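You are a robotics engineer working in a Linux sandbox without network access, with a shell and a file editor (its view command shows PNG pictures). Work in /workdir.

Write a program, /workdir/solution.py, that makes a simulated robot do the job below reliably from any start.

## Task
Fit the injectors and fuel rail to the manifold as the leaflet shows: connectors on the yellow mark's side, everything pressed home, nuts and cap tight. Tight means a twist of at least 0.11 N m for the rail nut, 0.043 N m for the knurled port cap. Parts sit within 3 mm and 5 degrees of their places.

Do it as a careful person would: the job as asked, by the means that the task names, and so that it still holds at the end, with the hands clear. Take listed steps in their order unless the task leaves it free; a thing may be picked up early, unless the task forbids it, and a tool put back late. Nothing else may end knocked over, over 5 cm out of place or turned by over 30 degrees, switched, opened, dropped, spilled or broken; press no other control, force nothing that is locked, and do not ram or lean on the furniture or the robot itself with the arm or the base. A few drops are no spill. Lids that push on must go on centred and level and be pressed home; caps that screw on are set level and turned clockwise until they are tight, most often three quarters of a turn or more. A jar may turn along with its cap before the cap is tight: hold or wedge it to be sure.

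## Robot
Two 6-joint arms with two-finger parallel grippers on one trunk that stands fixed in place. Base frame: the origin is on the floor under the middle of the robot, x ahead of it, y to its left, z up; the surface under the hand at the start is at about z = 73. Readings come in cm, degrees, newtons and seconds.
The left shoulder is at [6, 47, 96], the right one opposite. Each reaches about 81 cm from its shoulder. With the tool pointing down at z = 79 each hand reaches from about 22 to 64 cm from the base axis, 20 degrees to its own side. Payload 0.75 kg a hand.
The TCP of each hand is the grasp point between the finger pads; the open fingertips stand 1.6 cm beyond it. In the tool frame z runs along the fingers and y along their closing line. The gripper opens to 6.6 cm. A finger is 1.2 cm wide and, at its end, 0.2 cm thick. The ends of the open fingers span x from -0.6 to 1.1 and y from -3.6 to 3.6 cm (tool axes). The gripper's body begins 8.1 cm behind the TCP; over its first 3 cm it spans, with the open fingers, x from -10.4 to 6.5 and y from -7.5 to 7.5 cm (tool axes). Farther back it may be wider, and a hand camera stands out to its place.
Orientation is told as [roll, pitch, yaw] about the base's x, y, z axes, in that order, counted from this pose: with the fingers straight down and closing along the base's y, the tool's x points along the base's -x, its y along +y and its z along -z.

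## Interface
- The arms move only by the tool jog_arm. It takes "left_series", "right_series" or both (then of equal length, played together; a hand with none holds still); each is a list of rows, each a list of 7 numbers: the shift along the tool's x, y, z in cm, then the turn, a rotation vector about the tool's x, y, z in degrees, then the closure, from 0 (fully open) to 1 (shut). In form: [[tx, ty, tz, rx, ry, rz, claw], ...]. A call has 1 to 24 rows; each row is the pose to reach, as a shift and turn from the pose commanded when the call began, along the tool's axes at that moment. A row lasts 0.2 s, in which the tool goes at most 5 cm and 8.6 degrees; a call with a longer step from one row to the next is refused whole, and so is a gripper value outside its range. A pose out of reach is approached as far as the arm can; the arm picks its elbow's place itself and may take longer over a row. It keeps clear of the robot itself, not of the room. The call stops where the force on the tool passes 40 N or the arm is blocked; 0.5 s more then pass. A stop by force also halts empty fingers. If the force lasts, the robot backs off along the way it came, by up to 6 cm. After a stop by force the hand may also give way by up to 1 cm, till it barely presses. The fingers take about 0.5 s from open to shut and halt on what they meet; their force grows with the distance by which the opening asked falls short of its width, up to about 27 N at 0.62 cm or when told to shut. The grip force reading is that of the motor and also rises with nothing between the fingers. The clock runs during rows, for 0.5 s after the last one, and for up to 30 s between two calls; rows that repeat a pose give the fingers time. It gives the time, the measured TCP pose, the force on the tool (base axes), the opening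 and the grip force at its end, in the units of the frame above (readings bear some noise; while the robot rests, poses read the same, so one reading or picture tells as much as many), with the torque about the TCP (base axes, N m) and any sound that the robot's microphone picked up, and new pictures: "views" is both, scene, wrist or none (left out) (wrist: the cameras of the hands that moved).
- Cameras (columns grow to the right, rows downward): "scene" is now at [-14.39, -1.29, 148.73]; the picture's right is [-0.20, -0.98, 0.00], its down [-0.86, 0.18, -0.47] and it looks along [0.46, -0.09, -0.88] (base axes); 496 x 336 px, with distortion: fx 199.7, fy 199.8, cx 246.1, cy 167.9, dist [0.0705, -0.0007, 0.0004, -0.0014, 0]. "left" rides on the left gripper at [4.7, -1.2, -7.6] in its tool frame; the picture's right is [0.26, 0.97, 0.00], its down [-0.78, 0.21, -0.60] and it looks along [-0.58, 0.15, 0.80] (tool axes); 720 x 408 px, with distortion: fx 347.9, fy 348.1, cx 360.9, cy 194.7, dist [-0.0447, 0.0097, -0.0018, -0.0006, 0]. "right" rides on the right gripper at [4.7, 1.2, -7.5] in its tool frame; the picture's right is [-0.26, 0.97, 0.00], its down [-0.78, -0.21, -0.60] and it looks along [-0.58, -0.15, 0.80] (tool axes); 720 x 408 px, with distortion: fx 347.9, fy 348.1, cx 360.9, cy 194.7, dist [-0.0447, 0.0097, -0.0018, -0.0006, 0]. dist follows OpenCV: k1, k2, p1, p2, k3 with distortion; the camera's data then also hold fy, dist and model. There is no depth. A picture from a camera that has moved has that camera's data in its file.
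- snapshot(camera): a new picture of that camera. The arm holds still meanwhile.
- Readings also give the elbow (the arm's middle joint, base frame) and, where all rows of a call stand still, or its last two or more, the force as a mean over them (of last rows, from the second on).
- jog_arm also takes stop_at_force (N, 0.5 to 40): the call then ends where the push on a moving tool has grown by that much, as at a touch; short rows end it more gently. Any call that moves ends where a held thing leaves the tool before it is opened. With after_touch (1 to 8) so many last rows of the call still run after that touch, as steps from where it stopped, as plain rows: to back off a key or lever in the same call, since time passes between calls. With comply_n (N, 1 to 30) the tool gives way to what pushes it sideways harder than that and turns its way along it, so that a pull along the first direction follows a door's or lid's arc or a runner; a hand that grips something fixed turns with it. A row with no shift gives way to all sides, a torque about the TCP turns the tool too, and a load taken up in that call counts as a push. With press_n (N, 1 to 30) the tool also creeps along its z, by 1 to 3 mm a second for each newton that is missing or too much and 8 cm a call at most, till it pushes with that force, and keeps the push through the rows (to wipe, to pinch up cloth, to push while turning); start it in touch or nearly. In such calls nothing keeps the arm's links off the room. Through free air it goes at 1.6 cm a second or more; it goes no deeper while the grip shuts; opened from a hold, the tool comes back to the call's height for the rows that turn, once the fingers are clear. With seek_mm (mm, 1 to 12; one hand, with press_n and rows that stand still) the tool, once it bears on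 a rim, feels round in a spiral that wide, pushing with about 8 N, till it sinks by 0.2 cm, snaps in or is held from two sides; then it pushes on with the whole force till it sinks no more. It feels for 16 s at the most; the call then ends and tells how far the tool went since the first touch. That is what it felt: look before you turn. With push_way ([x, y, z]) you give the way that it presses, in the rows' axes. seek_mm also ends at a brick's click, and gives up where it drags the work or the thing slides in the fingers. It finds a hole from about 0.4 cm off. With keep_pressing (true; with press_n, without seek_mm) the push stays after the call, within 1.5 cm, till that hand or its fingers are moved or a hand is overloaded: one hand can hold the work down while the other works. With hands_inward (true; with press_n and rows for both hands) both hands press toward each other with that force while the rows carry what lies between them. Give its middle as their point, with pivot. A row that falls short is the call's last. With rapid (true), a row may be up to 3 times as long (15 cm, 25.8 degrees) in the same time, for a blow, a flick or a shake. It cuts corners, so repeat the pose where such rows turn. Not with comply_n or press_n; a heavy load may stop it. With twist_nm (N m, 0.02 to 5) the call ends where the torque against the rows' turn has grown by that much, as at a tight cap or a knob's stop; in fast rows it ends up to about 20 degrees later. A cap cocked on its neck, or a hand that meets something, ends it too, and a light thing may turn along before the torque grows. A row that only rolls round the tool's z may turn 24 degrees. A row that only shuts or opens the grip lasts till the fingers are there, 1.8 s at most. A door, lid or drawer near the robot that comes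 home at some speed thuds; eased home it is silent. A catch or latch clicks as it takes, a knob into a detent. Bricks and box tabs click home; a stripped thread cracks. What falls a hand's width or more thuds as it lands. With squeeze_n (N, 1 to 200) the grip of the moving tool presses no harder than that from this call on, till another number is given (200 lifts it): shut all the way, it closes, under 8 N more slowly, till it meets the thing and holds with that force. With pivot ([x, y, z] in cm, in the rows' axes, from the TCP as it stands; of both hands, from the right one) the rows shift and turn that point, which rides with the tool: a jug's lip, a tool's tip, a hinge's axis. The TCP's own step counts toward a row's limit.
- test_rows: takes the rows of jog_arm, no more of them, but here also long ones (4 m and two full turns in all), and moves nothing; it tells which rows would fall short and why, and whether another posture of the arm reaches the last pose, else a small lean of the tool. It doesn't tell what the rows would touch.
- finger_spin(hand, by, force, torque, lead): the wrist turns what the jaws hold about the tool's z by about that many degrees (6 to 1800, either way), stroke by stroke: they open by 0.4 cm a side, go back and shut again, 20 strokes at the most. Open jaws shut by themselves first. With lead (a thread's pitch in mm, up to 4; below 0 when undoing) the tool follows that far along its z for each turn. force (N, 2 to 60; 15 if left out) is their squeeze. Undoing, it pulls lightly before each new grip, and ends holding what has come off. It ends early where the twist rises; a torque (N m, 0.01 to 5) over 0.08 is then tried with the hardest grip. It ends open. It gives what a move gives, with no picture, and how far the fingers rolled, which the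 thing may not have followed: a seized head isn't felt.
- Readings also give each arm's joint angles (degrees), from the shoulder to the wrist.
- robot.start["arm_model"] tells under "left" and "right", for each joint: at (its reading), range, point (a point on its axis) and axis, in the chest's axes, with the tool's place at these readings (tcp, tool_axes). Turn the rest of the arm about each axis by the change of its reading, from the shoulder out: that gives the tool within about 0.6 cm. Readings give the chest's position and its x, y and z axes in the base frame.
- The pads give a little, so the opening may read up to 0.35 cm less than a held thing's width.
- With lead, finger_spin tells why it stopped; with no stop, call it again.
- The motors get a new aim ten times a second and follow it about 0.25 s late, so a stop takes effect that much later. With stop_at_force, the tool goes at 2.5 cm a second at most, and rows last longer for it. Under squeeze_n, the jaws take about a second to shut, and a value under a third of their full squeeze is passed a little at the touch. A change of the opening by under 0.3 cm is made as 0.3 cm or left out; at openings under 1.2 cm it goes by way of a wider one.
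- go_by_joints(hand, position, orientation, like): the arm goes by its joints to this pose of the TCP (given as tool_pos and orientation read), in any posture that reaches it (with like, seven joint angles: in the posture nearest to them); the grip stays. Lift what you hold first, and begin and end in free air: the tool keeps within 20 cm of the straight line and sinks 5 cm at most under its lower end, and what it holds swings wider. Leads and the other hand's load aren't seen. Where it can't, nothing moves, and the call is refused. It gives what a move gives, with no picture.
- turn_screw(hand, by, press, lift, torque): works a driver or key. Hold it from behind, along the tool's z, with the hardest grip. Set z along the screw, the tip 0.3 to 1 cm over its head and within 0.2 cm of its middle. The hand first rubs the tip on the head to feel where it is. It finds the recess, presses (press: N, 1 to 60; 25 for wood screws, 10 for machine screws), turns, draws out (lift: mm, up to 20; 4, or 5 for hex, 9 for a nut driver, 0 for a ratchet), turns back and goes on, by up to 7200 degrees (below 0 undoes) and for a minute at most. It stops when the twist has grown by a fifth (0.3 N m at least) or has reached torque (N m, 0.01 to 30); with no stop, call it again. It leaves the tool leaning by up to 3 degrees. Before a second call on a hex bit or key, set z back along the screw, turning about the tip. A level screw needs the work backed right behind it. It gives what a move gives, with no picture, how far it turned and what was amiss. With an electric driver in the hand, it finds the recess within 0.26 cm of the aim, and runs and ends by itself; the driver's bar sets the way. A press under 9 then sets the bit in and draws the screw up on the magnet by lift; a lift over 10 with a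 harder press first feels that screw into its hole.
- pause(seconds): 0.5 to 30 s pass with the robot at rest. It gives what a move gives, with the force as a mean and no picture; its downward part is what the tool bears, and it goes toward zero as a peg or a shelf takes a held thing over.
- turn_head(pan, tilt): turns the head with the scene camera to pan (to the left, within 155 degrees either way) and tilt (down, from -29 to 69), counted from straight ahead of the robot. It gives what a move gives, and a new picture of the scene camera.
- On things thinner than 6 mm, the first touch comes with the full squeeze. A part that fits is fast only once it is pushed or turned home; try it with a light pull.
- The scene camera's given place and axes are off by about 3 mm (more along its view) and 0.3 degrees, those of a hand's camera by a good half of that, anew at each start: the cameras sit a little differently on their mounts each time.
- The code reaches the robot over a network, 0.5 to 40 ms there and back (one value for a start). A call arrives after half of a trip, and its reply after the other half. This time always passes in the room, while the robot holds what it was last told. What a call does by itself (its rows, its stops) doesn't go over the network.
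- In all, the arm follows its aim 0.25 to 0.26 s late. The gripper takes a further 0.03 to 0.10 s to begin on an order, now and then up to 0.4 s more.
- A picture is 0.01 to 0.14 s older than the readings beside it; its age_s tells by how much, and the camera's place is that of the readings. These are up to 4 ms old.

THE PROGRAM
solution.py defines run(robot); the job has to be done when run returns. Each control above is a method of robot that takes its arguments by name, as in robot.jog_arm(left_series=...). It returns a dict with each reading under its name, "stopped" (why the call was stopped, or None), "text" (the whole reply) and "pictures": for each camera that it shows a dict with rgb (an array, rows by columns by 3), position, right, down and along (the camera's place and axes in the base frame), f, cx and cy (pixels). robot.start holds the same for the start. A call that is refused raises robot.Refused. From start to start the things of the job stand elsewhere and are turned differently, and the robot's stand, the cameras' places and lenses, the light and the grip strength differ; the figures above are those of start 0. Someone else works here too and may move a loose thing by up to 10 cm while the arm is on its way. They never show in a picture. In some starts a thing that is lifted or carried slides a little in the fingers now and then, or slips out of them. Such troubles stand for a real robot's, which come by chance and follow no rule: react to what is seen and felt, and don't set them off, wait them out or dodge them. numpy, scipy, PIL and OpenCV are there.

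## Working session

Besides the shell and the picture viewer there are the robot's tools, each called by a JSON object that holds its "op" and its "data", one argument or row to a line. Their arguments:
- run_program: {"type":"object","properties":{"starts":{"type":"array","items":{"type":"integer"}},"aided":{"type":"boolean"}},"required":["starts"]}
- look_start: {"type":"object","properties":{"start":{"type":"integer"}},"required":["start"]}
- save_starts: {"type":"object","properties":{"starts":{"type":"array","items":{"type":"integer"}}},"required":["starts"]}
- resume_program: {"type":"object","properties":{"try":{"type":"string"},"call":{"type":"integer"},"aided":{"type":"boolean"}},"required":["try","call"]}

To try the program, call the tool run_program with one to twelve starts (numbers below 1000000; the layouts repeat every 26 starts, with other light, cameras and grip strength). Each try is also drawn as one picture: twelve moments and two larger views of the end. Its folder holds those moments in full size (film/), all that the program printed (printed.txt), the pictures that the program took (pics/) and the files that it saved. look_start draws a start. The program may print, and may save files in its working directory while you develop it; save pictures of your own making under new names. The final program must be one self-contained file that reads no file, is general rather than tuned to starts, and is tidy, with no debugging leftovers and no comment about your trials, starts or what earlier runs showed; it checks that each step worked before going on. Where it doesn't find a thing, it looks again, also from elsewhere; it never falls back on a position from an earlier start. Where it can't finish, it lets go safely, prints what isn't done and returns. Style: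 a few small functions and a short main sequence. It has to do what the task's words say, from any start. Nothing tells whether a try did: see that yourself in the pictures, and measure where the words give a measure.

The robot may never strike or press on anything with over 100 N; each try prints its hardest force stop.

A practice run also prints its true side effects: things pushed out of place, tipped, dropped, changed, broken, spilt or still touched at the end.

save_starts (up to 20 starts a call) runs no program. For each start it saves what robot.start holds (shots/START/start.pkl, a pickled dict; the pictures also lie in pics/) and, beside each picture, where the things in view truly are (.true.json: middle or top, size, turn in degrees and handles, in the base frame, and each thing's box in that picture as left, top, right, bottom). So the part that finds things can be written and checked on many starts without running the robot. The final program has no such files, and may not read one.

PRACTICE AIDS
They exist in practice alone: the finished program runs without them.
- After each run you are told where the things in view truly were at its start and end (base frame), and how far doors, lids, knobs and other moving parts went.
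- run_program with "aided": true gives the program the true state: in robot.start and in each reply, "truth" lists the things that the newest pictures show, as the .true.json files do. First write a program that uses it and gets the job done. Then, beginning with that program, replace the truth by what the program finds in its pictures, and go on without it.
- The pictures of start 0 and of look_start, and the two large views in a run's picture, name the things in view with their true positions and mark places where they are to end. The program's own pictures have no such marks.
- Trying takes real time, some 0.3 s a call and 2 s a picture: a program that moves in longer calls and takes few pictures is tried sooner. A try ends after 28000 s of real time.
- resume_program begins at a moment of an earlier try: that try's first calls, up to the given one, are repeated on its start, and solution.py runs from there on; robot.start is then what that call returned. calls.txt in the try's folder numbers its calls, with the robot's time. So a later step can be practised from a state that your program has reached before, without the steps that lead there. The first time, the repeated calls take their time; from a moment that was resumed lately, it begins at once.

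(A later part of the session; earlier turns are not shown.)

```bash
cd /workdir; wc -l src/*; cat src/a_geometry.py src/b_shapes.py src/d_kinds.py
```

```text
  105 src/a_geometry.py
  235 src/b_shapes.py
  212 src/c_vision.py
  273 src/d_kinds.py
  331 src/e_arm.py
  152 src/f_bench.py
  127 src/g_plan.py
  313 src/h_handle.py
  108 src/i_steps.py
 1856 total
"""Fit seals, injectors, spacers, rail, nuts, regulator and cap to the manifold.

Lengths are in cm and angles in degrees. A pose is a 4 x 4 matrix, and most helpers take
whole stacks of them. Every part is found by fitting a model of it to the pictures.
"""
from contextlib import suppress
from dataclasses import dataclass
from functools import cached_property, lru_cache, partial
from itertools import islice, product
from typing import Callable

import cv2
import numpy as np
from scipy.optimize import least_squares
from scipy.spatial.transform import Rotation

TABLE = 73.0
UP = np.array([0.0, 0.0, 1.0])
EYE = np.eye(4)
RANDOM = np.random.default_rng(0)


class Trouble(Exception):
    """A step did not work out."""


# ---------------------------------------------------------------- poses

def unit(v):
    return v / np.linalg.norm(v, axis=-1, keepdims=True)


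def at(*place):
    """A shift, given as x, y, z or as one array of points."""
    p = np.asarray(place[0], float) if len(place) == 1 else np.stack(np.broadcast_arrays(*place), -1)
    T = np.tile(EYE, p.shape[:-1] + (1, 1))
    T[..., :3, 3] = p
    return T


def lifted(height, T):
    return at(0, 0, height) @ T


def turn(vector):
    """A turn, given as a rotation vector."""
    vector = np.asarray(vector, float)
    T = at(np.zeros(vector.shape))
    R = Rotation.from_rotvec(vector.reshape(-1, 3), degrees=True).as_matrix()
    T[..., :3, :3] = R.reshape(vector.shape + (3,))
    return T


def rx(angle):
    return turn(np.multiply.outer(angle, (1, 0, 0)))


def ry(angle):
    return turn(np.multiply.outer(angle, (0, 1, 0)))


def rz(angle):
    return turn(np.multiply.outer(angle, (0, 0, 1)))


def inv(T):
    return np.linalg.inv(T)


def carry(T, points):
    return np.asarray(points, float) @ np.swapaxes(T[..., :3, :3], -1, -2) + \
        (T[..., None, :3, 3] if np.ndim(points) > 1 else T[..., :3, 3])


def twist(x, pivot=(0, 0, 0)):
    """A turn by x[:3] about the pivot, then a shift by x[3:]."""
    return at(pivot + x[..., 3:]) @ turn(x[..., :3]) @ at(np.negative(pivot))


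def rotation_of(T):
    return Rotation.from_matrix(T[..., :3, :3]).as_rotvec(degrees=True)


def yaw_of(T):
    return np.degrees(np.arctan2(T[..., 1, 0], T[..., 0, 0]))


def tilt_of(T):
    return np.degrees(np.arccos(np.clip(T[..., 2, 2], -1, 1)))


def apart(a, b):
    return np.linalg.norm(np.subtract(a, b), axis=-1)


def score_of(fit):
    return fit[1]


def grid(*axes):
    """All combinations of the given values, one column for each."""
    return np.array(list(product(*axes)), float).T


DOWN = ry(180)


# ---------------------------------------------------------------- models of the things

class Shape:
    """Coloured cylinders and boxes, with the edges that they show in a picture."""

    def __init__(self, step, bore=0.0):
        self.step, self.bore = step, bore       # the spacing of points; the radius of a hole along z
        self.solids, self.lines, self.flanks = [], [], []

    def spread(self, length, least=2):
        n = max(least, round(length / self.step))
        return (np.arange(n) + 0.5) / n

    def line(self, a, b):
        t = self.spread(apart(a, b))
        self.lines.append((a + np.outer(t, b - a), np.tile(unit(b - a), (len(t), 1))))

    def circle(self, T, radius):
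        around = T @ rz(360 * self.spread(6.3 * radius, 12))
        self.lines.append((carry(around, (radius, 0, 0)), around[:, :3, 1]))

    def cylinder(self, colour, radius, z0, z1, T=EYE, rims=(0, 1), flanks=True):
        self.solids.append((colour, T @ at(0, 0, (z0 + z1) / 2), np.array([radius, radius, (z1 - z0) / 2]), True))
        for end in rims:
            self.circle(T @ at(0, 0, (z0, z1)[end]), radius)
        if flanks:
            along = T @ at(0, 0, z0 + (z1 - z0) * self.spread(z1 - z0))
            self.flanks.append((along[:, :3, 3], T[:3, 2], radius))

    def box(self, colour, low, high, T=EYE, edges=(0, 1, 2)):
        """A box that shows its edges along the given axes."""
        self.solids.append((colour, T @ at(np.add(low, high) / 2), np.subtract(high, low) / 2, False))
        corners = carry(T, list(product(*zip(low, high))))
        for i, bit in product(range(8), (4 >> axis for axis in edges)):
            if not i & bit:
                self.line(corners[i], corners[i + bit])

    def chamfered_box(self, colour, low, high, T, chamfer):
        for inset in chamfer * (1 - np.eye(3)):
            self.box(colour, low + inset, high - inset, T, np.flatnonzero(inset))

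    def distance(self, points):
        """Distance of points from the surface, negative inside."""
        best, columns = np.inf, points.reshape(-1, 3).T.copy()
        for _, T, half, is_round in self.solids:
            p = np.abs(T[:3, :3].T @ (columns - T[:3, 3:]))
            d = [np.sqrt(p[0] ** 2 + p[1] ** 2), p[2]] - half[1:, None] if is_round else p - half[:, None]
            best = np.minimum(best, np.sqrt((np.maximum(d, 0) ** 2).sum(0)) + np.minimum(d.max(0), 0))
        return best.reshape(points.shape[:-1])

    def hides(self, points, eye, grow=-0.03):
        """Which of the points the shape hides from the eye."""
        hidden = np.zeros(points.shape[:-1], bool)
        for _, T, half, is_round in self.solids:
            half = half + grow
            p, d = (points - T[:3, 3]) @ T[:3, :3], (eye - points) @ T[:3, :3] + 1e-9
            a, b = (-half - p) / d, (half - p) / d
            enter, leave = np.minimum(a, b).max(-1), np.maximum(a, b).min(-1)
            if is_round:
                A, B = (d[..., :2] ** 2).sum(-1), (p * d)[..., :2].sum(-1)
                root = np.sqrt(np.maximum(B * B - A * ((p[..., :2] ** 2).sum(-1) - half[0] ** 2), 0))
                enter, leave = np.maximum(enter, (-B - root) / A), np.minimum(leave, (root - B) / A)
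            enter, leave = np.maximum(enter, 0), np.minimum(leave, 1)
            if self.bore:
                ends = p[..., :2] + d[..., :2] * np.array([enter, leave])[..., None]
                leave = leave * (np.linalg.norm(ends, axis=-1).max(0) > self.bore + 0.01)
            hidden |= enter < leave
        return hidden

    def edges(self, eye):
        """Points on the edges seen from the eye, and the edges' directions."""
        lines = list(self.lines)
        for (middle, axis, radius), sign in product(self.flanks, (1, -1)):
            out = eye - middle[0] - axis * (axis @ (eye - middle[0]))
            k = min(radius / np.linalg.norm(out), 1)
            offset = radius * (k * unit(out) + sign * np.sqrt(1 - k * k) * np.cross(axis, unit(out)))
            lines.append((middle + offset, np.tile(axis, (len(middle), 1))))
        points, ways = map(np.concatenate, zip(*lines))
        seen = ~self.hides(points, eye)
        return points[seen], ways[seen]

    @cached_property
    def skin(self):
        """Points all over the surface, with their normals and colours."""
        points, normals, colours = [], [], []
        for colour, T, half, is_round in self.solids:
            faces = half.prod() / half
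            n = int(8 * faces.sum() / self.step ** 2) + 8
            p, normal = RANDOM.uniform(-1, 1, (n, 3)), np.eye(3)[RANDOM.choice(3, n, p=faces / faces.sum())]
            normal *= np.sign(p)
            p = np.where(normal != 0, normal, p)
            if is_round:
                p[:, :2] = unit(p[:, :2]) * np.abs(p[:, :2]).max(1, keepdims=True)
                normal[:, :2] = p[:, :2] * (normal[:, 2:] == 0)
            points.append(carry(T, p * half))
            normals.append(normal @ T[:3, :3].T)
            colours.append(np.full(n, list(COLOURS).index(colour)))
        points, normals, colours = map(np.concatenate, (points, normals, colours))
        outside = (self.distance(points + 0.02 * normals) > 0) & (apart(points[:, :2], 0) >= self.bore)
        keep = RANDOM.permutation(np.flatnonzero(outside))
        return points[keep], normals[keep], colours[keep]

    @cached_property
    def hulls(self):
        """The corners of each solid."""
        rim = np.concatenate([carry(rz(np.arange(0, 360, 30)), (1, 0, z)) for z in (-1, 1)])
        cube = grid(*[(-1, 1)] * 3).T
        return [carry(T, half * (rim if is_round else cube)) for _, T, half, is_round in self.solids]

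    @cached_property
    def corners(self):
        return np.concatenate(self.hulls)

    @cached_property
    def bounds(self):
        return self.corners.min(0), self.corners.max(0)

    @cached_property
    def middle(self):
        return np.mean(self.bounds, 0)


PORTS = at(0, np.array([-12, -4, 4, 12]), 0)
STUDS = at(4.2, np.array([-8, 8]), 0)
PORT_TOP, POST_TOP, STUD_TOP = 4.33, 8.97, 13.25
RAIL_TOP, RAIL_END = 3.3, 14.3


def manifold_shape():
    s = Shape(0.4)
    s.box("grey", (-3.4, -16.33, 0), (11.38, 16.33, 0.75))
    s.box("light", (-2.04, -15.55, 0.75), (2.19, 15.55, 2.45))
    s.box("yellow", (-2.06, -2.42, 1.6), (-1.08, 2.42, 2.47))
    s.cylinder("light", 2.2, -13.4, 13.4, at(9.21, 0, 2.67) @ rx(90))
    for port in PORTS:
        s.cylinder("light", 1.47, 2.45, PORT_TOP, port)
        s.circle(port @ at(0, 0, PORT_TOP), 1.02)
        s.cylinder("light", 1.7, 2.19, 9.21, port @ at(0, 0, 2.33) @ ry(90), rims=())
    for stud in STUDS:
        s.cylinder("light", 1.2, 0.75, POST_TOP, stud, rims=(1,))
        s.cylinder("grey", 0.38, POST_TOP, STUD_TOP, stud)
    for x, y in product((-2.42, 10.75), (-15.54, 15.54)):
        s.cylinder("light", 0.49, 0.75, 0.98, at(x, y, 0), rims=(1,), flanks=False)
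    return s


def rail_shape():
    s = Shape(0.3)
    s.box("red", (-1.1, -15.8, 1.4), (1.1, 15.8, RAIL_TOP - 0.3))
    s.box("red", (-0.83, -15.55, 1.1), (0.83, 15.55, RAIL_TOP))
    for port in PORTS:
        s.cylinder("red", 1.05, 0, 1.2, port, rims=(0,))
    for stud in STUDS:
        s.box("red", (-3.37, -1.2, RAIL_TOP - 0.5), (1.2, 1.2, RAIL_TOP), stud)
        s.circle(stud @ at(0, 0, RAIL_TOP), 0.43)
    s.cylinder("red", 1.08, RAIL_TOP, 4.5, at(0, -RAIL_END, 0))
    s.circle(at(0, -RAIL_END, 4.5), 0.8)
    s.cylinder("brass", 0.7, RAIL_TOP, 3.7, at(0, RAIL_END, 0))
    s.cylinder("brass", 0.38, 3.7, 4.7, at(0, RAIL_END, 0))
    s.cylinder("grey", 0.33, 15.8, 17.55, at(0, 0, 2.3) @ rx(-90))
    return s


def injector_shape():
    s = Shape(0.15)
    s.cylinder("grey", 0.43, 0, 1.75, rims=(0,))
    s.cylinder("grey", 0.82, 1.75, 3.14, rims=(0,))
    s.cylinder("glossy", 0.83, 3.14, 5.3)
    s.cylinder("glossy", 0.516, 5.3, 6.9, rims=())
    s.cylinder("glossy", 0.455, 6.9, 7.0, rims=(1,), flanks=False)
    s.cylinder("blue", 0.53, 6.18, 6.56, flanks=False)
    s.cylinder("blue", 0.66, 6.26, 6.48, rims=(), flanks=False)
    s.circle(at(0, 0, 6.37), 0.688)
    s.chamfered_box("green", (-2.82, -0.85, -0.535), (-0.42, 0.85, 0.535), at(0, 0, 3.9) @ ry(20), 0.16)
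    return s


def regulator_shape():
    s = Shape(0.2)
    s.cylinder("grey", 0.52, 0, 1.3, rims=(0,))
    s.cylinder("dark", 0.66, 0.3, 0.56)
    s.cylinder("brass", 1.81, 1.3, 3.55)
    s.cylinder("brass", 2.07, 2.27, 2.53)
    s.cylinder("brass", 1.3, 3.55, 4.05, rims=(1,), flanks=False)
    s.cylinder("brass", 0.24, 4.05, 5.15)
    return s


def ring_shape(colour, radius, height, bore):
    s = Shape(0.12, bore)
    s.cylinder(colour, radius, 0, height)
    for z, flare in ((0, 0.06), (0.09, 0), (height - 0.09, 0), (height, 0.06)):
        s.circle(at(0, 0, z), bore + flare)
    return s


def nut_shape():
    s = Shape(0.12, 0.43)
    s.cylinder("brass", 0.91, 0, 0.08)
    s.cylinder("brass", 0.76, 0.08, 0.92, rims=(1,))
    s.cylinder("grey", 0.64, 0.92, 1.01, rims=(1,), flanks=False)
    for z in (0.05, 0.97):
        s.circle(at(0, 0, z), s.bore)
    return s


def cap_shape():
    s = Shape(0.12)
    s.cylinder("dark", 0.77, 0, 1.42)
    s.cylinder("glossy", 0.72, 1.42, 1.45, rims=(), flanks=False)
    s.circle(EYE, 0.4)
    return s


def board_shape():
    s = Shape(0.4)
    s.box("wood", (-2.6, -12.25, 0), (2.6, 12.25, 2.35))
    return s


def leaflet_shape(height=28.2):
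    """The front of a tent card; its origin is under the middle of the front edge."""
    s = Shape(1.0)
    s.box("white", (0, -21, 0), (0.2, 21, height), ry(20))
    return s


def with_table(s, front, side, back):
    """The shape with a strip of the table before it and at either side."""
    s.box("table", (front - 3, -side, 0), (front, side, 0.01), edges=())
    for y in (-side - 5, side):
        s.box("table", (front, y, 0), (back, y + 5, 0.01), edges=())
    return s


# ---------------------------------------------------------------- the kinds of things, and where they are

PAD_X, TIP_Z = 0.37, 1.65       # middle of the fingertips' edge, in the tool frame
SLACK = 1.0     # how much wider than a thing the fingers open


def hold(frame, width, below=9, depth=0.45, sides=(0,), is_spare=False):
    """The grips that pinch a thing squarely across the z axis of a frame.

    The fingertips reach past the frame's origin by at most depth, and along its axis by at most below.
    Spare grips only serve to move the thing on the table.
    """
    pitch, roll, side = grid(np.arange(0, 151, 7.5), (0, 180), sides)
    sin, cos = np.sin(np.radians(pitch)), np.cos(np.radians(pitch))
    deep = np.clip((below - 0.5 * sin) / np.maximum(cos, 0.1), 0.2, depth)
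    grips = np.recarray(len(pitch), [("pose", float, (4, 4)), ("width", float), ("skew", float), ("is_spare", bool)])
    grips.pose = frame @ rz(side) @ ry(-pitch) @ DOWN @ rz(roll) @ at(-PAD_X, 0, deep - TIP_Z)
    grips.width, grips.skew, grips.is_spare = width, 0, is_spare
    return grips


@dataclass(eq=False)
class Kind:
    name: str
    shape: Shape
    colour: str                 # the colour by which it is spotted
    count: int = 1
    rests: tuple = (EYE,)       # the ways it can lie on the table; it is put down in one of the first two
    holds: tuple = ()
    squeeze: float = 200
    is_round: bool = True

    @cached_property
    def size(self):
        return apart(*self.shape.bounds)

    @cached_property
    def patch(self):
        """Points on the part of the surface that has the telling colour."""
        points, _, colours = self.shape.skin
        return points[colours == list(COLOURS).index(self.colour)]

    @cached_property
    def grips(self):
        return self.keeping_clear(self.holds)

    def keeping_clear(self, holds):
        """Those grips of the holds in which the open hand keeps clear of the thing itself."""
        grips = np.concatenate(holds).view(np.recarray)
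        gaps = np.zeros(len(grips))
        for width in set(grips.width):
            alike, (points, radii) = grips.width == width, hand_balls(width + SLACK)
            gaps[alike] = (self.shape.distance(carry(grips.pose[alike], points)) - radii).min(1)
        return grips[gaps > -0.12]

    def strewn(self, n, rests=None):
        """So many poses at rest on the table, about the origin, turned at random."""
        rests = np.array(self.rests if rests is None else rests) @ at(-self.shape.middle * UP)
        rests = at(0, 0, TABLE - carry(rests, self.shape.corners)[..., 2].min(1)) @ rests
        return rz(RANDOM.uniform(0, 360, n)) @ RANDOM.choice(rests, n)


TWO_WAYS, THREE_WAYS = (EYE, rx(90)), (EYE, rx(90), rx(180))
MANIFOLD = Kind("manifold", manifold_shape(), "yellow")
LEAFLET = Kind("leaflet", leaflet_shape(), "white")
BOARD = Kind("board", board_shape(), "wood")
RAIL = Kind("rail", rail_shape(), "red", 1, ry((0, -90)),
            [hold(at(0, y, 2.4), 2.2, depth=0.6 if abs(y) > 1 else 1.1, sides=(90, -90)) for y in range(-4, 5)]
            + [hold(at(0, y, 2.2) @ ry(90), 2.2, depth=0.5, sides=(90, -90), is_spare=True) for y in (-2, 0, 2)]
            + [hold(stud @ at(0, 0, 3.05), 2.4, depth=1.1, sides=(0, 180), is_spare=True) for stud in STUDS],
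            is_round=False)
REGULATOR = Kind("regulator", regulator_shape(), "brass", 1, rx((78, 107, 90, 45, 135, 0)),
                 [hold(at(0, 0, 2.4), 4.15, depth=0.9)])
INJECTOR = Kind("injector", injector_shape(), "green", 4, (*rx((90, -90) * 2) @ rz((0, 0, -40, 40)), ry(-62), EYE),
                [hold(at(0, 0, 6.3), 1.25, 0.8, 0.8),
                 hold(at(0, 0, 6.3), 1.25, sides=range(0, 360, 15)),
                 hold(at(0, 0, 2.45), 1.65, depth=0.35, sides=np.r_[75:106:15, 255:286:15], is_spare=True),
                 hold(at(0, 0, 0.8), 0.85, depth=0.3, sides=np.r_[60:121:15, 240:301:15], is_spare=True),
                 hold(at(-1.88, 0, 4.6) @ ry(110), 1.1, depth=0.35, sides=(90, -90), is_spare=True)],
                is_round=False)
SEAL = Kind("seal", ring_shape("orange", 0.925, 1.1, 0.49), "orange", 4, TWO_WAYS,
            [hold(at(0, 0, 0.85), 1.85, 0.38)], squeeze=4)
SPACER = Kind("spacer", ring_shape("light", 0.9, 2.5, 0.43), "light", 2, TWO_WAYS, [hold(at(0, 0, 1.7), 1.8)])
NUT = Kind("nut", nut_shape(), "brass", 2, THREE_WAYS, [hold(at(0, 0, 0.68), 1.5, 0.42)])
CAP = Kind("cap", cap_shape(), "glossy", 1, THREE_WAYS, [hold(at(0, 0, 1.0), 1.55, 0.6)])
LOOSE = (RAIL, BOARD, REGULATOR, INJECTOR, SEAL, SPACER, NUT, CAP)


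@dataclass(eq=False)
class Thing:
    kind: Kind
    pose: np.ndarray
    fitted: bool = False
    setbacks: int = 0

    @property
    def shape(self):
        return self.kind.shape

    @property
    def middle(self):
        return carry(self.pose, self.shape.middle)


def base_plate():
    s = Shape(10)
    s.box("dark", (-30, -70, TABLE), (18, 70, 83.5))
    s.box("dark", (-30, -70, TABLE), (12, 70, 104))
    return Thing(Kind("base", s, "dark"), EYE, True)


def clearance(things, points, radii, cap=3.0, floor=TABLE):
    """The least gap, up to cap, between the table or the things and each set of balls."""
    if len(points) > 500:
        return np.concatenate([clearance(things, half, radii, cap, floor) for half in np.array_split(points, 2)])
    gaps = np.minimum(points[..., 2] - floor, cap + radii)
    columns = np.moveaxis(points, -1, 0).copy()
    low, high = columns - (cap + radii), columns + (cap + radii)
    for thing in things:
        corners = carry(thing.pose, thing.shape.corners)[..., None, None]
        near = ((high > corners.min(0)) & (low < corners.max(0))).all(0)
        if near.any():
            gaps[near] = np.minimum(gaps[near], thing.shape.distance(carry(inv(thing.pose), points[near])))
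    return (gaps - radii).min(-1)


def share_of(colour, views, masks, points):
    """For each set of points, the share of their sightings that has this colour."""
    total = count = 0
    for view, mask in zip(views, masks):
        v, u, seen = view.cells(view.project(points))
        weights = seen * mask[v, u] / apart(points, view.eye) * 40
        total += (weights * cv2.dilate(view.shows(colour), np.ones((5, 5)))[v, u]).mean(-1)
        count += weights.mean(-1)
    return total / (count + 0.5)


def spots(kind, views, things):
    """Places where the pictures agree on a new patch of the kind's colour, the surest first."""
    telling = kind in (INJECTOR, SEAL, RAIL)
    known = [t for t in things if not telling or t.kind in (kind, LEAFLET)]
    masks = [np.all([view.free] + [view.without(t.shape.hulls, t.pose) for t in known], 0) for view in views]
    heights = TABLE + np.arange(0.5, 16 if kind is RAIL else 9 if telling else 4, 0.35)
    places, area = [], len(kind.patch) * kind.shape.step ** 2 / 4
    for view, mask in zip(views, masks):
        _, _, stats, middles = cv2.connectedComponentsWithStats(view.shows(kind.colour) * mask)
        rays = np.stack([view.on_level(middles, z) for z in heights], 1)
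        size = stats[:, cv2.CC_STAT_AREA] * (apart(rays[:, 0], view.eye) / view.focus[0]) ** 2 / area
        places.append(rays[(size > 0.12) & (size < 3) & (np.abs(rays[:, 0, :2] - (54, 0)) < (31, 70)).all(1)])
    places = np.concatenate(places)
    sure = share_of(kind.colour, views, masks, places[:, :, None]) - 0.01 * (heights - TABLE)
    places, sure = places[np.arange(len(places)), sure.argmax(1)], sure.max(1)
    ring = carry(rz(np.arange(0, 360, 30)), (min(kind.size, 6), 0, 0))
    sure *= np.minimum(2 * share_of("table", views, masks, places[:, None] * (1, 1, 0) + TABLE * UP + ring) + 0.4 * telling, 1)
    while len(places) and sure.max() > 0.25:
        near = apart(places, places[sure.argmax()]) < 0.4 * kind.size + 0.6
        yield np.average(places[near], 0, np.maximum(sure[near], 0) ** 4)
        places, sure = places[~near], sure[~near]


def best_views(views, place, size, things):
    """The few pictures that show most of what is at this place."""
    around = place + RANDOM.uniform((-1, -1, 0), (1, 1, 0.3), (40, 3)) * size / 3
    worth = np.array([(v.sees(around) & ~hidden(around, v.eye, things)).mean() ** 3 / (apart(v.eye, place) + 15)
                      for v in views])
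    return [views[k] for k in np.argsort(-worth)[:4] if worth[k] > 0.2 * worth.max()]


def best_of_groups(views, shape, groups, count):
    """The pose whose edges match best in each of the best groups of like poses."""
    scores = np.array([sum(edge_scores(view, shape, poses) for view in views[:2]) for poses in groups])
    return [groups[k, scores[k].argmax()] for k in np.argsort(-scores.max(1))[:count]]


def resting_fits(kind, views, place, things):
    """For each way of resting with the telling patch near this place, the poses whose edges match best."""
    heights, steps = np.arange(0, 6, 0.25), np.linspace(-0.1, 0.1, 9) * kind.size
    column = place * (1, 1, 0) + np.outer(TABLE + heights + 0.1, UP)
    ground = heights[np.argmax(clearance(things, column[:, None], np.zeros(1)) > 0)]
    shifts = at(place * (1, 1, 0) + grid(steps, steps, {0, ground}).T)
    for rest in kind.rests:
        yaws = np.arange(0, 360, 360 if kind.is_round and abs(rest[2, 2]) > 0.99 else 70 / kind.size)
        T = kind.strewn(1, [rest])
        groups = shifts @ rz(yaws)[:, None] @ at(-carry(T, kind.patch.mean(0)) * (1, 1, 0)) @ T
        yield from best_of_groups(views, kind.shape, groups, 2)


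def look_alikes(kind, views, T):
    """Poses that are easily mistaken for this one."""
    if kind is RAIL:
        roll, flip = grid(range(0, 360, 30), (0, 180))
        shifts = at(grid((0, -0.3, 0.3), np.fft.fftfreq(56) * 14, (2.2, 1.9, 2.5)).T)
        return best_of_groups(views, kind.shape, T @ shifts @ (rz(flip) @ ry(roll) @ at(0, 0, -2.2))[:, None], 4)
    return T @ rz((-36, -24, -12, 12, 24, 36)) if kind is INJECTOR else []


def locate(kind, views, place, things):
    """The pose and the score of a thing of this kind whose telling patch is seen near the place."""
    views, n, spread = best_views(views, place, kind.size, things), 1000, 0.06 * kind.size + 0.1
    if not views:
        return EYE, -1.0
    doubts = np.array([(0.4, 0.4, 8, spread, spread, 0.1), (15, 15, 10, spread, spread, spread)])
    starts = []
    for leaning in (0,) if kind is BOARD else (0, 1):
        poses = kind.strewn(n)
        aside = place - carry(poses, kind.patch.mean(0)) + RANDOM.normal(size=(n, 3)) * spread
        starts.append((search(views, kind.shape, at(aside * (1, 1, leaning)) @ poses, doubts[leaning])[0], leaning))
    if kind.size < 10:
        starts += [(T, 0) for T in resting_fits(kind, views, carry(starts[0][0], kind.patch.mean(0)), things)]

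    def refined(T, leaning):
        T, match = fit_edges(views, kind.shape, T, doubts[leaning] / 2, blockers=things, reaches=(6, 4, 3))
        usual = apart(T[2, :3], kind.rests[0][2, :3]) < 0.3 or kind.size > 5
        gaps = clearance(things, carry(T, [kind.shape.middle, *kind.shape.skin[0][:60]])[:, None], np.zeros(1))
        is_free = gaps[0] > 0.3 and np.mean(gaps < -0.4) < 0.15
        score = colour_scores(views, kind.shape, T[None], exact=True)[0]
        return T, score * match * (1 - 0.15 * leaning) * (1 if usual else 0.7) * is_free

    fits = sorted((refined(*start) for start in starts), key=score_of)[-3:]
    others = [refined(T, int(tilt_of(T) > 3)) for T in look_alikes(kind, views, fits[-1][0])]
    return max(fits + others + [refined(T, 1) for T, _ in fits], key=score_of)


def find(kind, views, things, mistakes=()):
    """Add the missing things of this kind as far as the pictures show them, the doubtful ones last."""
    def missing():
        return kind.count - sum(t.kind is kind for t in things)

    def add(T, score, least):
        new = Thing(kind, T)
        if missing() and score > least and all(apart(t.middle, new.middle) > 1.3 for t in [*things, *mistakes]):
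            things.append(new)

    fits = []
    for _ in range(2):
        for place in islice(spots(kind, views, things), missing() + 4) if missing() and views else ():
            if missing():
                fits.append(locate(kind, views, place, things))
                add(*fits[-1], 0.3)
    for fit in sorted(fits, key=score_of, reverse=True):
        add(*fit, 0.11)
    note("find", kind.name, "missing", missing(), np.array([f[1] for f in fits])) if fits else 0


def find_upright(views, shape, xs, ys):
    """Search the table for a big thing that roughly faces the robot; gives its pose and score."""
    x, y, yaw = grid(xs, ys, np.arange(-24, 25, 12))
    poses = at(x, y, TABLE) @ rz(yaw)
    scores = np.concatenate([colour_scores(views, shape, part) for part in np.array_split(poses, 10)])
    return search(views, shape, poses[np.argsort(-scores)[:200]], np.array((0.01, 0.01, 5, 1.2, 1.2, 0.01)))


def find_manifold(views):
    """The manifold's pose, and how well its edges match there."""
    shape, doubt = with_table(manifold_shape(), -3.4, 16.4, 11), (0.01, 0.01, 3, 1, 1, 0.01)
    poses = [find_upright(views, shape, np.arange(x, x + 9, 2), np.arange(-45, 46, 2.5))[0] for x in (28, 38, 48, 58)]
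    return max((fit_edges(views, MANIFOLD.shape, T, doubt, reaches=(5, 3)) for T in poses), key=score_of)


def find_table(view):
    """The least and the greatest x and y of the table top."""
    _, labels, stats, _ = cv2.connectedComponentsWithStats(view.shows("table"))
    pixels = np.argwhere(labels == 1 + stats[1:, cv2.CC_STAT_AREA].argmax())[:, ::-1]
    return np.percentile(view.on_level(pixels, TABLE)[:, :2], (3, 97), 0)


def find_leaflet(views, manifold):
    """The pose of the leaflet, which stands somewhere behind the manifold, and its score."""
    x, y, _ = manifold.pose[:3, 3]
    foot = with_table(leaflet_shape(2.5), 0, 21, 3)
    return find_upright(views, foot, x + np.arange(14, 36, 1.5), y + np.arange(-30, 31, 3))
```

```bash
cd /workdir; cat src/c_vision.py
```

```text
# ---------------------------------------------------------------- pictures

# Each colour as ranges of log(red / green), log(blue / green) and log brightness against the table.
COLOURS = {
    "table": ((-0.9, -0.1), (0.1, 0.6), (-0.95, 0.4)),
    "light": ((-0.1, 0.15), (-0.2, 0.08), (-0.25, 2)),
    "white": ((-0.1, 0.15), (-0.2, 0.08), (-0.1, 2)),
    "grey": ((-0.11, 0.2), (-0.2, 0.1), (-1.2, 2)),
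    "dark": ((-0.6, 0.25), (-0.2, 0.5), (-4, -0.6)),
    "glossy": ((-0.11, 0.2), (-0.2, 0.12), (-4, 0.5)),
    "red": ((0.45, 3), (-0.15, 0.4), (-4, 1)),
    "orange": ((0.45, 2), (-1.2, -0.12), (-2.5, 1)),
    "brass": ((-0.1, 0.4), (-2, -0.2), (-2, 2)),
    "wood": ((0.05, 0.35), (-0.6, -0.15), (-1, 1)),
    "yellow": ((-0.05, 0.35), (-3, -0.35), (-0.6, 2)),
    "green": ((-2, -0.2), (-0.8, -0.05), (-2.5, 1)),
    "blue": ((-3, -0.4), (0.4, 2), (-1.6, 0.2)),
}
TABLE_TINT = np.array([0.82, 1.0, 1.21])


class View:
    """A picture with its camera's pose, and a mask of what the robot's own fingers leave free."""

    def __init__(self, picture):
        self.rgb = picture["rgb"]
        self.focus, self.centre = np.array([picture["f"], picture["fy"]]), np.array([picture["cx"], picture["cy"]])
        self.dist = np.array(picture["dist"], float)
        self.pose = at(picture["position"])
        axes = np.transpose([picture["right"], picture["down"], picture["along"]])
        self.pose[:3, :3] = Rotation.from_matrix(axes).as_matrix()
        self.free = np.ones(self.rgb.shape[:2], np.uint8)

    @property
    def eye(self):
        return self.pose[:3, 3]

    @property
    @lru_cache(6)
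    def smooth(self):
        return cv2.GaussianBlur(np.float32(255 * np.linspace(0, 1, 256) ** 0.8)[self.rgb], (0, 0), 0.8)

    @property
    @lru_cache(3)
    def edge_maps(self):
        """For each of eight directions, a blurred map of the edges across it."""
        gx, gy = cv2.Sobel(self.smooth, -1, 1, 0) / 8, cv2.Sobel(self.smooth, -1, 0, 1) / 8
        xx, xy, yy = (np.einsum("ijk,ijk->ij", a, b) for a, b in ((gx, gx), (gx, gy), (gy, gy)))
        slopes = [np.sqrt(np.abs(c * c * xx + 2 * c * s * xy + s * s * yy))
                  for c, s in np.float32(rz(np.arange(8) * 22.5)[:, :2, 0])]
        edges = np.maximum(slopes - 1.5 * np.roll(slopes, 4, 0), 0)
        maps = [cv2.GaussianBlur(edge / (edge + 4) * self.free, (0, 0), 2.5) for edge in edges]
        return np.array([near - cv2.blur(near, (31, 31)) for near in maps])

    @cached_property
    def colours(self):
        """For each pixel, one bit for each colour that it has."""
        rgb = cv2.GaussianBlur(self.rgb.astype(np.float32), (0, 0), 0.7) + 4
        r, g, b = rgb.transpose(2, 0, 1)
        table = (b > 1.25 * r) & (g > 1.05 * r) & (b > 1.05 * g) & (b > 70) & (self.free > 0)
        tint = np.median(rgb[table], 0) if table.sum() > 3000 else 140 * TABLE_TINT
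        r, g, b = np.log(rgb * np.float32(TABLE_TINT / tint)).transpose(2, 0, 1)
        hues = np.dstack([r - g, b - g, g])
        return sum(np.uint16(cv2.inRange(hues, *zip(*ranges)) & 1) << k for k, ranges in enumerate(COLOURS.values()))

    def shows(self, colour):
        return np.uint8(self.colours >> list(COLOURS).index(colour) & 1)

    def project(self, points):
        p = (points - self.eye) @ self.pose[:3, :3]
        x, y = np.moveaxis(np.clip(p[..., :2] / np.maximum(p[..., 2:], 0.2), -2, 2), -1, 0)
        k1, k2, p1, p2, _ = self.dist
        r = x * x + y * y
        k = 1 + k1 * r + k2 * r * r + 2 * (p1 * y + p2 * x)
        return np.stack([x * k + p2 * r, y * k + p1 * r], -1) * self.focus + self.centre

    def on_level(self, pixels, z):
        """Where the rays through the pixels reach this height."""
        flat = cv2.undistortPoints(((pixels - self.centre) / self.focus).reshape(-1, 1, 2), np.eye(3), self.dist)
        rays = np.c_[flat[:, 0], np.ones(len(flat))] @ self.pose[:3, :3].T
        return self.eye + rays * (z - self.eye[2]) / np.minimum(rays[:, 2:], -1e-3)

    def cells(self, pixels):
        """Row and column of each pixel, and whether it is free to see."""
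        size = np.array(self.free.shape[::-1])
        u, v = np.moveaxis(np.clip(pixels + 0.5, 0, size - 1).astype(int), -1, 0)
        return v, u, (self.free[v, u] > 0) & ((pixels > 2) & (pixels < size - 3)).all(-1)

    def sees(self, points):
        return self.cells(self.project(points))[2]

    def without(self, hulls, T):
        """The mask of free pixels, less the outlines of these convex bodies at this pose."""
        free = self.free.copy()
        for corners in hulls:
            outline = cv2.convexHull(self.project(carry(T, corners)).round().astype(np.int32))
            cv2.fillPoly(free, [outline], 0)
            cv2.polylines(free, [outline], True, 0, 5)
        return free

    def outline(self, shape, T, blockers=(), anywhere=False):
        """The shape's visible edge points, their pixels and the edges' normals in the picture."""
        points, ways = shape.edges(carry(inv(T), self.eye))
        points, ways = carry(T, points), ways @ T[:3, :3].T
        pixels = self.project(points)
        tangents = self.project(points + 0.01 * ways) - pixels
        length = np.linalg.norm(tangents, axis=1) * apart(points, self.eye) * 100 / self.focus[0]
        seen = (self.cells(pixels)[2] | anywhere) & (length > 0.1 + np.arange(len(points)) * 0.5 % 0.81)
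        seen[seen] = ~hidden(points[seen], self.eye, blockers)
        return points[seen], pixels[seen], unit(tangents[seen])[:, ::-1] * (1, -1)

    def steps(self, pixels, normals, reach):
        """Offsets and strengths of the colour steps met along each normal."""
        offsets = np.arange(-reach - 1, reach + 1.1, 0.5)
        profile, image = 0, self.smooth
        for aside in (-1.2, 0, 1.2):
            start = pixels + aside * normals[:, ::-1] * (1, -1)
            line = (start[:, None] + normals[:, None] * offsets[:, None]).astype(np.float32)
            profile = profile + cv2.remap(image, line, None, cv2.INTER_LINEAR, borderMode=cv2.BORDER_REPLICATE)
        slope = np.linalg.norm(profile[:, 2:] - profile[:, :-2], axis=2) / 5.2
        before, here, after = slope[:, :-2], slope[:, 1:-1], slope[:, 2:]
        peak = (here >= before) & (here > after) & (here > 2)
        nudge = 0.25 * (before - after) / np.minimum(before - 2 * here + after, -1e-6)
        return offsets[2:-2] + np.where(peak, nudge, 0), np.where(peak, here / (here + 6), 0)

    def flow(self, points, pivot):
        """How far the points move in the picture for each unit of a twist about the pivot."""
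        moved = carry(twist(0.01 * np.eye(6), pivot), points)
        return np.moveaxis(self.project(moved) - self.project(points), 0, -1) * 100


def hidden(points, eye, things, grow=-0.03):
    result = np.zeros(len(points), bool)
    for thing in things:
        back = inv(thing.pose)
        result |= thing.shape.hides(carry(back, points), carry(back, eye), grow)
    return result


def fit_edges(views, shape, T, doubt, pivot=None, blockers=(), reaches=(8, 4, 3)):
    """Move the shape's edges onto those in the pictures; gives the pose and the share that matches.

    doubt tells how far the pose may be off, in degrees and cm: one figure each, or three.
    """
    pivot = carry(T, shape.middle) if pivot is None else pivot
    prior, x = np.diag(np.repeat(doubt, 6 // len(doubt)) ** -2.0), np.zeros(6)
    for reach in reaches:
        found = []
        for view in views:
            points, pixels, normals = view.outline(shape, twist(x, pivot) @ T, blockers)
            if len(points) > 5:
                flow = np.einsum("ni,nij->nj", normals, view.flow(points, pivot + x[3:]))
                found.append((*view.steps(pixels, normals, reach), flow))
        if not found:
            return T, 0.0
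        offsets, strengths, flow = map(np.concatenate, zip(*found))
        dx = np.zeros(6)
        for blur in np.geomspace(reach / 2, max(reach / 5, 0.7), 6):
            weights = strengths * np.exp(-0.5 * ((offsets - (flow @ dx)[:, None]) / blur) ** 2)
            total = weights.sum(1)
            match = total / (total + 0.15)
            pull = flow.T * match / (4 * blur ** 2)
            dx = np.linalg.solve(pull @ flow + prior, pull @ ((weights * offsets).sum(1) / (total + 1e-9)) - prior @ x)
        x += dx
    return twist(x, pivot) @ T, match.sum() / max(len(match), 40)


def edge_scores(view, shape, poses):
    """How well the shape's edges match the picture at each of many poses near the first."""
    points, _, normals = view.outline(shape, poses[0], anywhere=True)
    pick = RANDOM.permutation(len(points))[:400]
    bins = np.round(np.arctan2(normals[pick, 1], normals[pick, 0]) * 8 / np.pi).astype(int) % 8
    v, u, seen = view.cells(view.project(carry(poses @ inv(poses[0]), points[pick])))
    return (view.edge_maps[bins, v, u] * seen).sum(1) / (len(pick) + 20)


def colour_scores(views, shape, poses, exact=False):
    """How well the shape's colours fill its outline, and end there, at each pose: from -1 to 1.

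    Only an exact score takes account of how the shape hides itself.
    """
    points, normals, colours = (a[:1200 if exact else 240] for a in shape.skin)
    total = count = 0
    for view in views:
        eyes = carry(inv(poses), view.eye)[:, None]
        facing = (unit(eyes - points) * normals).sum(-1)
        rim = (np.abs(facing) < 0.2) & (colours > 0)
        weights = np.where(rim, 0.6, np.maximum(facing, 0))
        halo = max(1.5 * shape.step, 2.5 * apart(eyes[0, 0], points[0]) / view.focus[0])
        probes = points + halo * rim[..., None] * normals
        if exact:
            weights = weights * ~shape.hides(probes + rim[..., None] * (probes - eyes), eyes)
        v, u, seen = view.cells(view.project(carry(poses, probes)))
        bits = view.colours[v, u]
        match = (bits >> colours & 1) - ((bits & 1) == (colours > 0))
        total += (weights * seen * match * np.where(rim, -1, 1)).sum(1)
        count += (weights * np.maximum(seen, 0.1 if exact else 0.5)).sum(1)
    return total / count


def search(views, shape, poses, doubt, floor=TABLE):
    """Start from many poses and breed the one whose colours match best, above the floor."""
    for scale in (1, 0.7, 0.5, 0.3, 0.2, 0.1):
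        sunk = np.maximum(floor - 0.1 - carry(poses, shape.corners)[..., 2].min(1), 0)
        scores = colour_scores(views, shape, poses) - 0.5 * sunk
        best = poses[np.argsort(-scores)[:15]]
        parents = np.repeat(best, 15, 0)
        x = RANDOM.normal(size=(len(parents), 6)) * np.repeat(doubt, 6 // len(doubt)) * scale
        poses = np.concatenate([best, twist(x, carry(parents, shape.middle)) @ parents])
    return best[0], scores.max()
```

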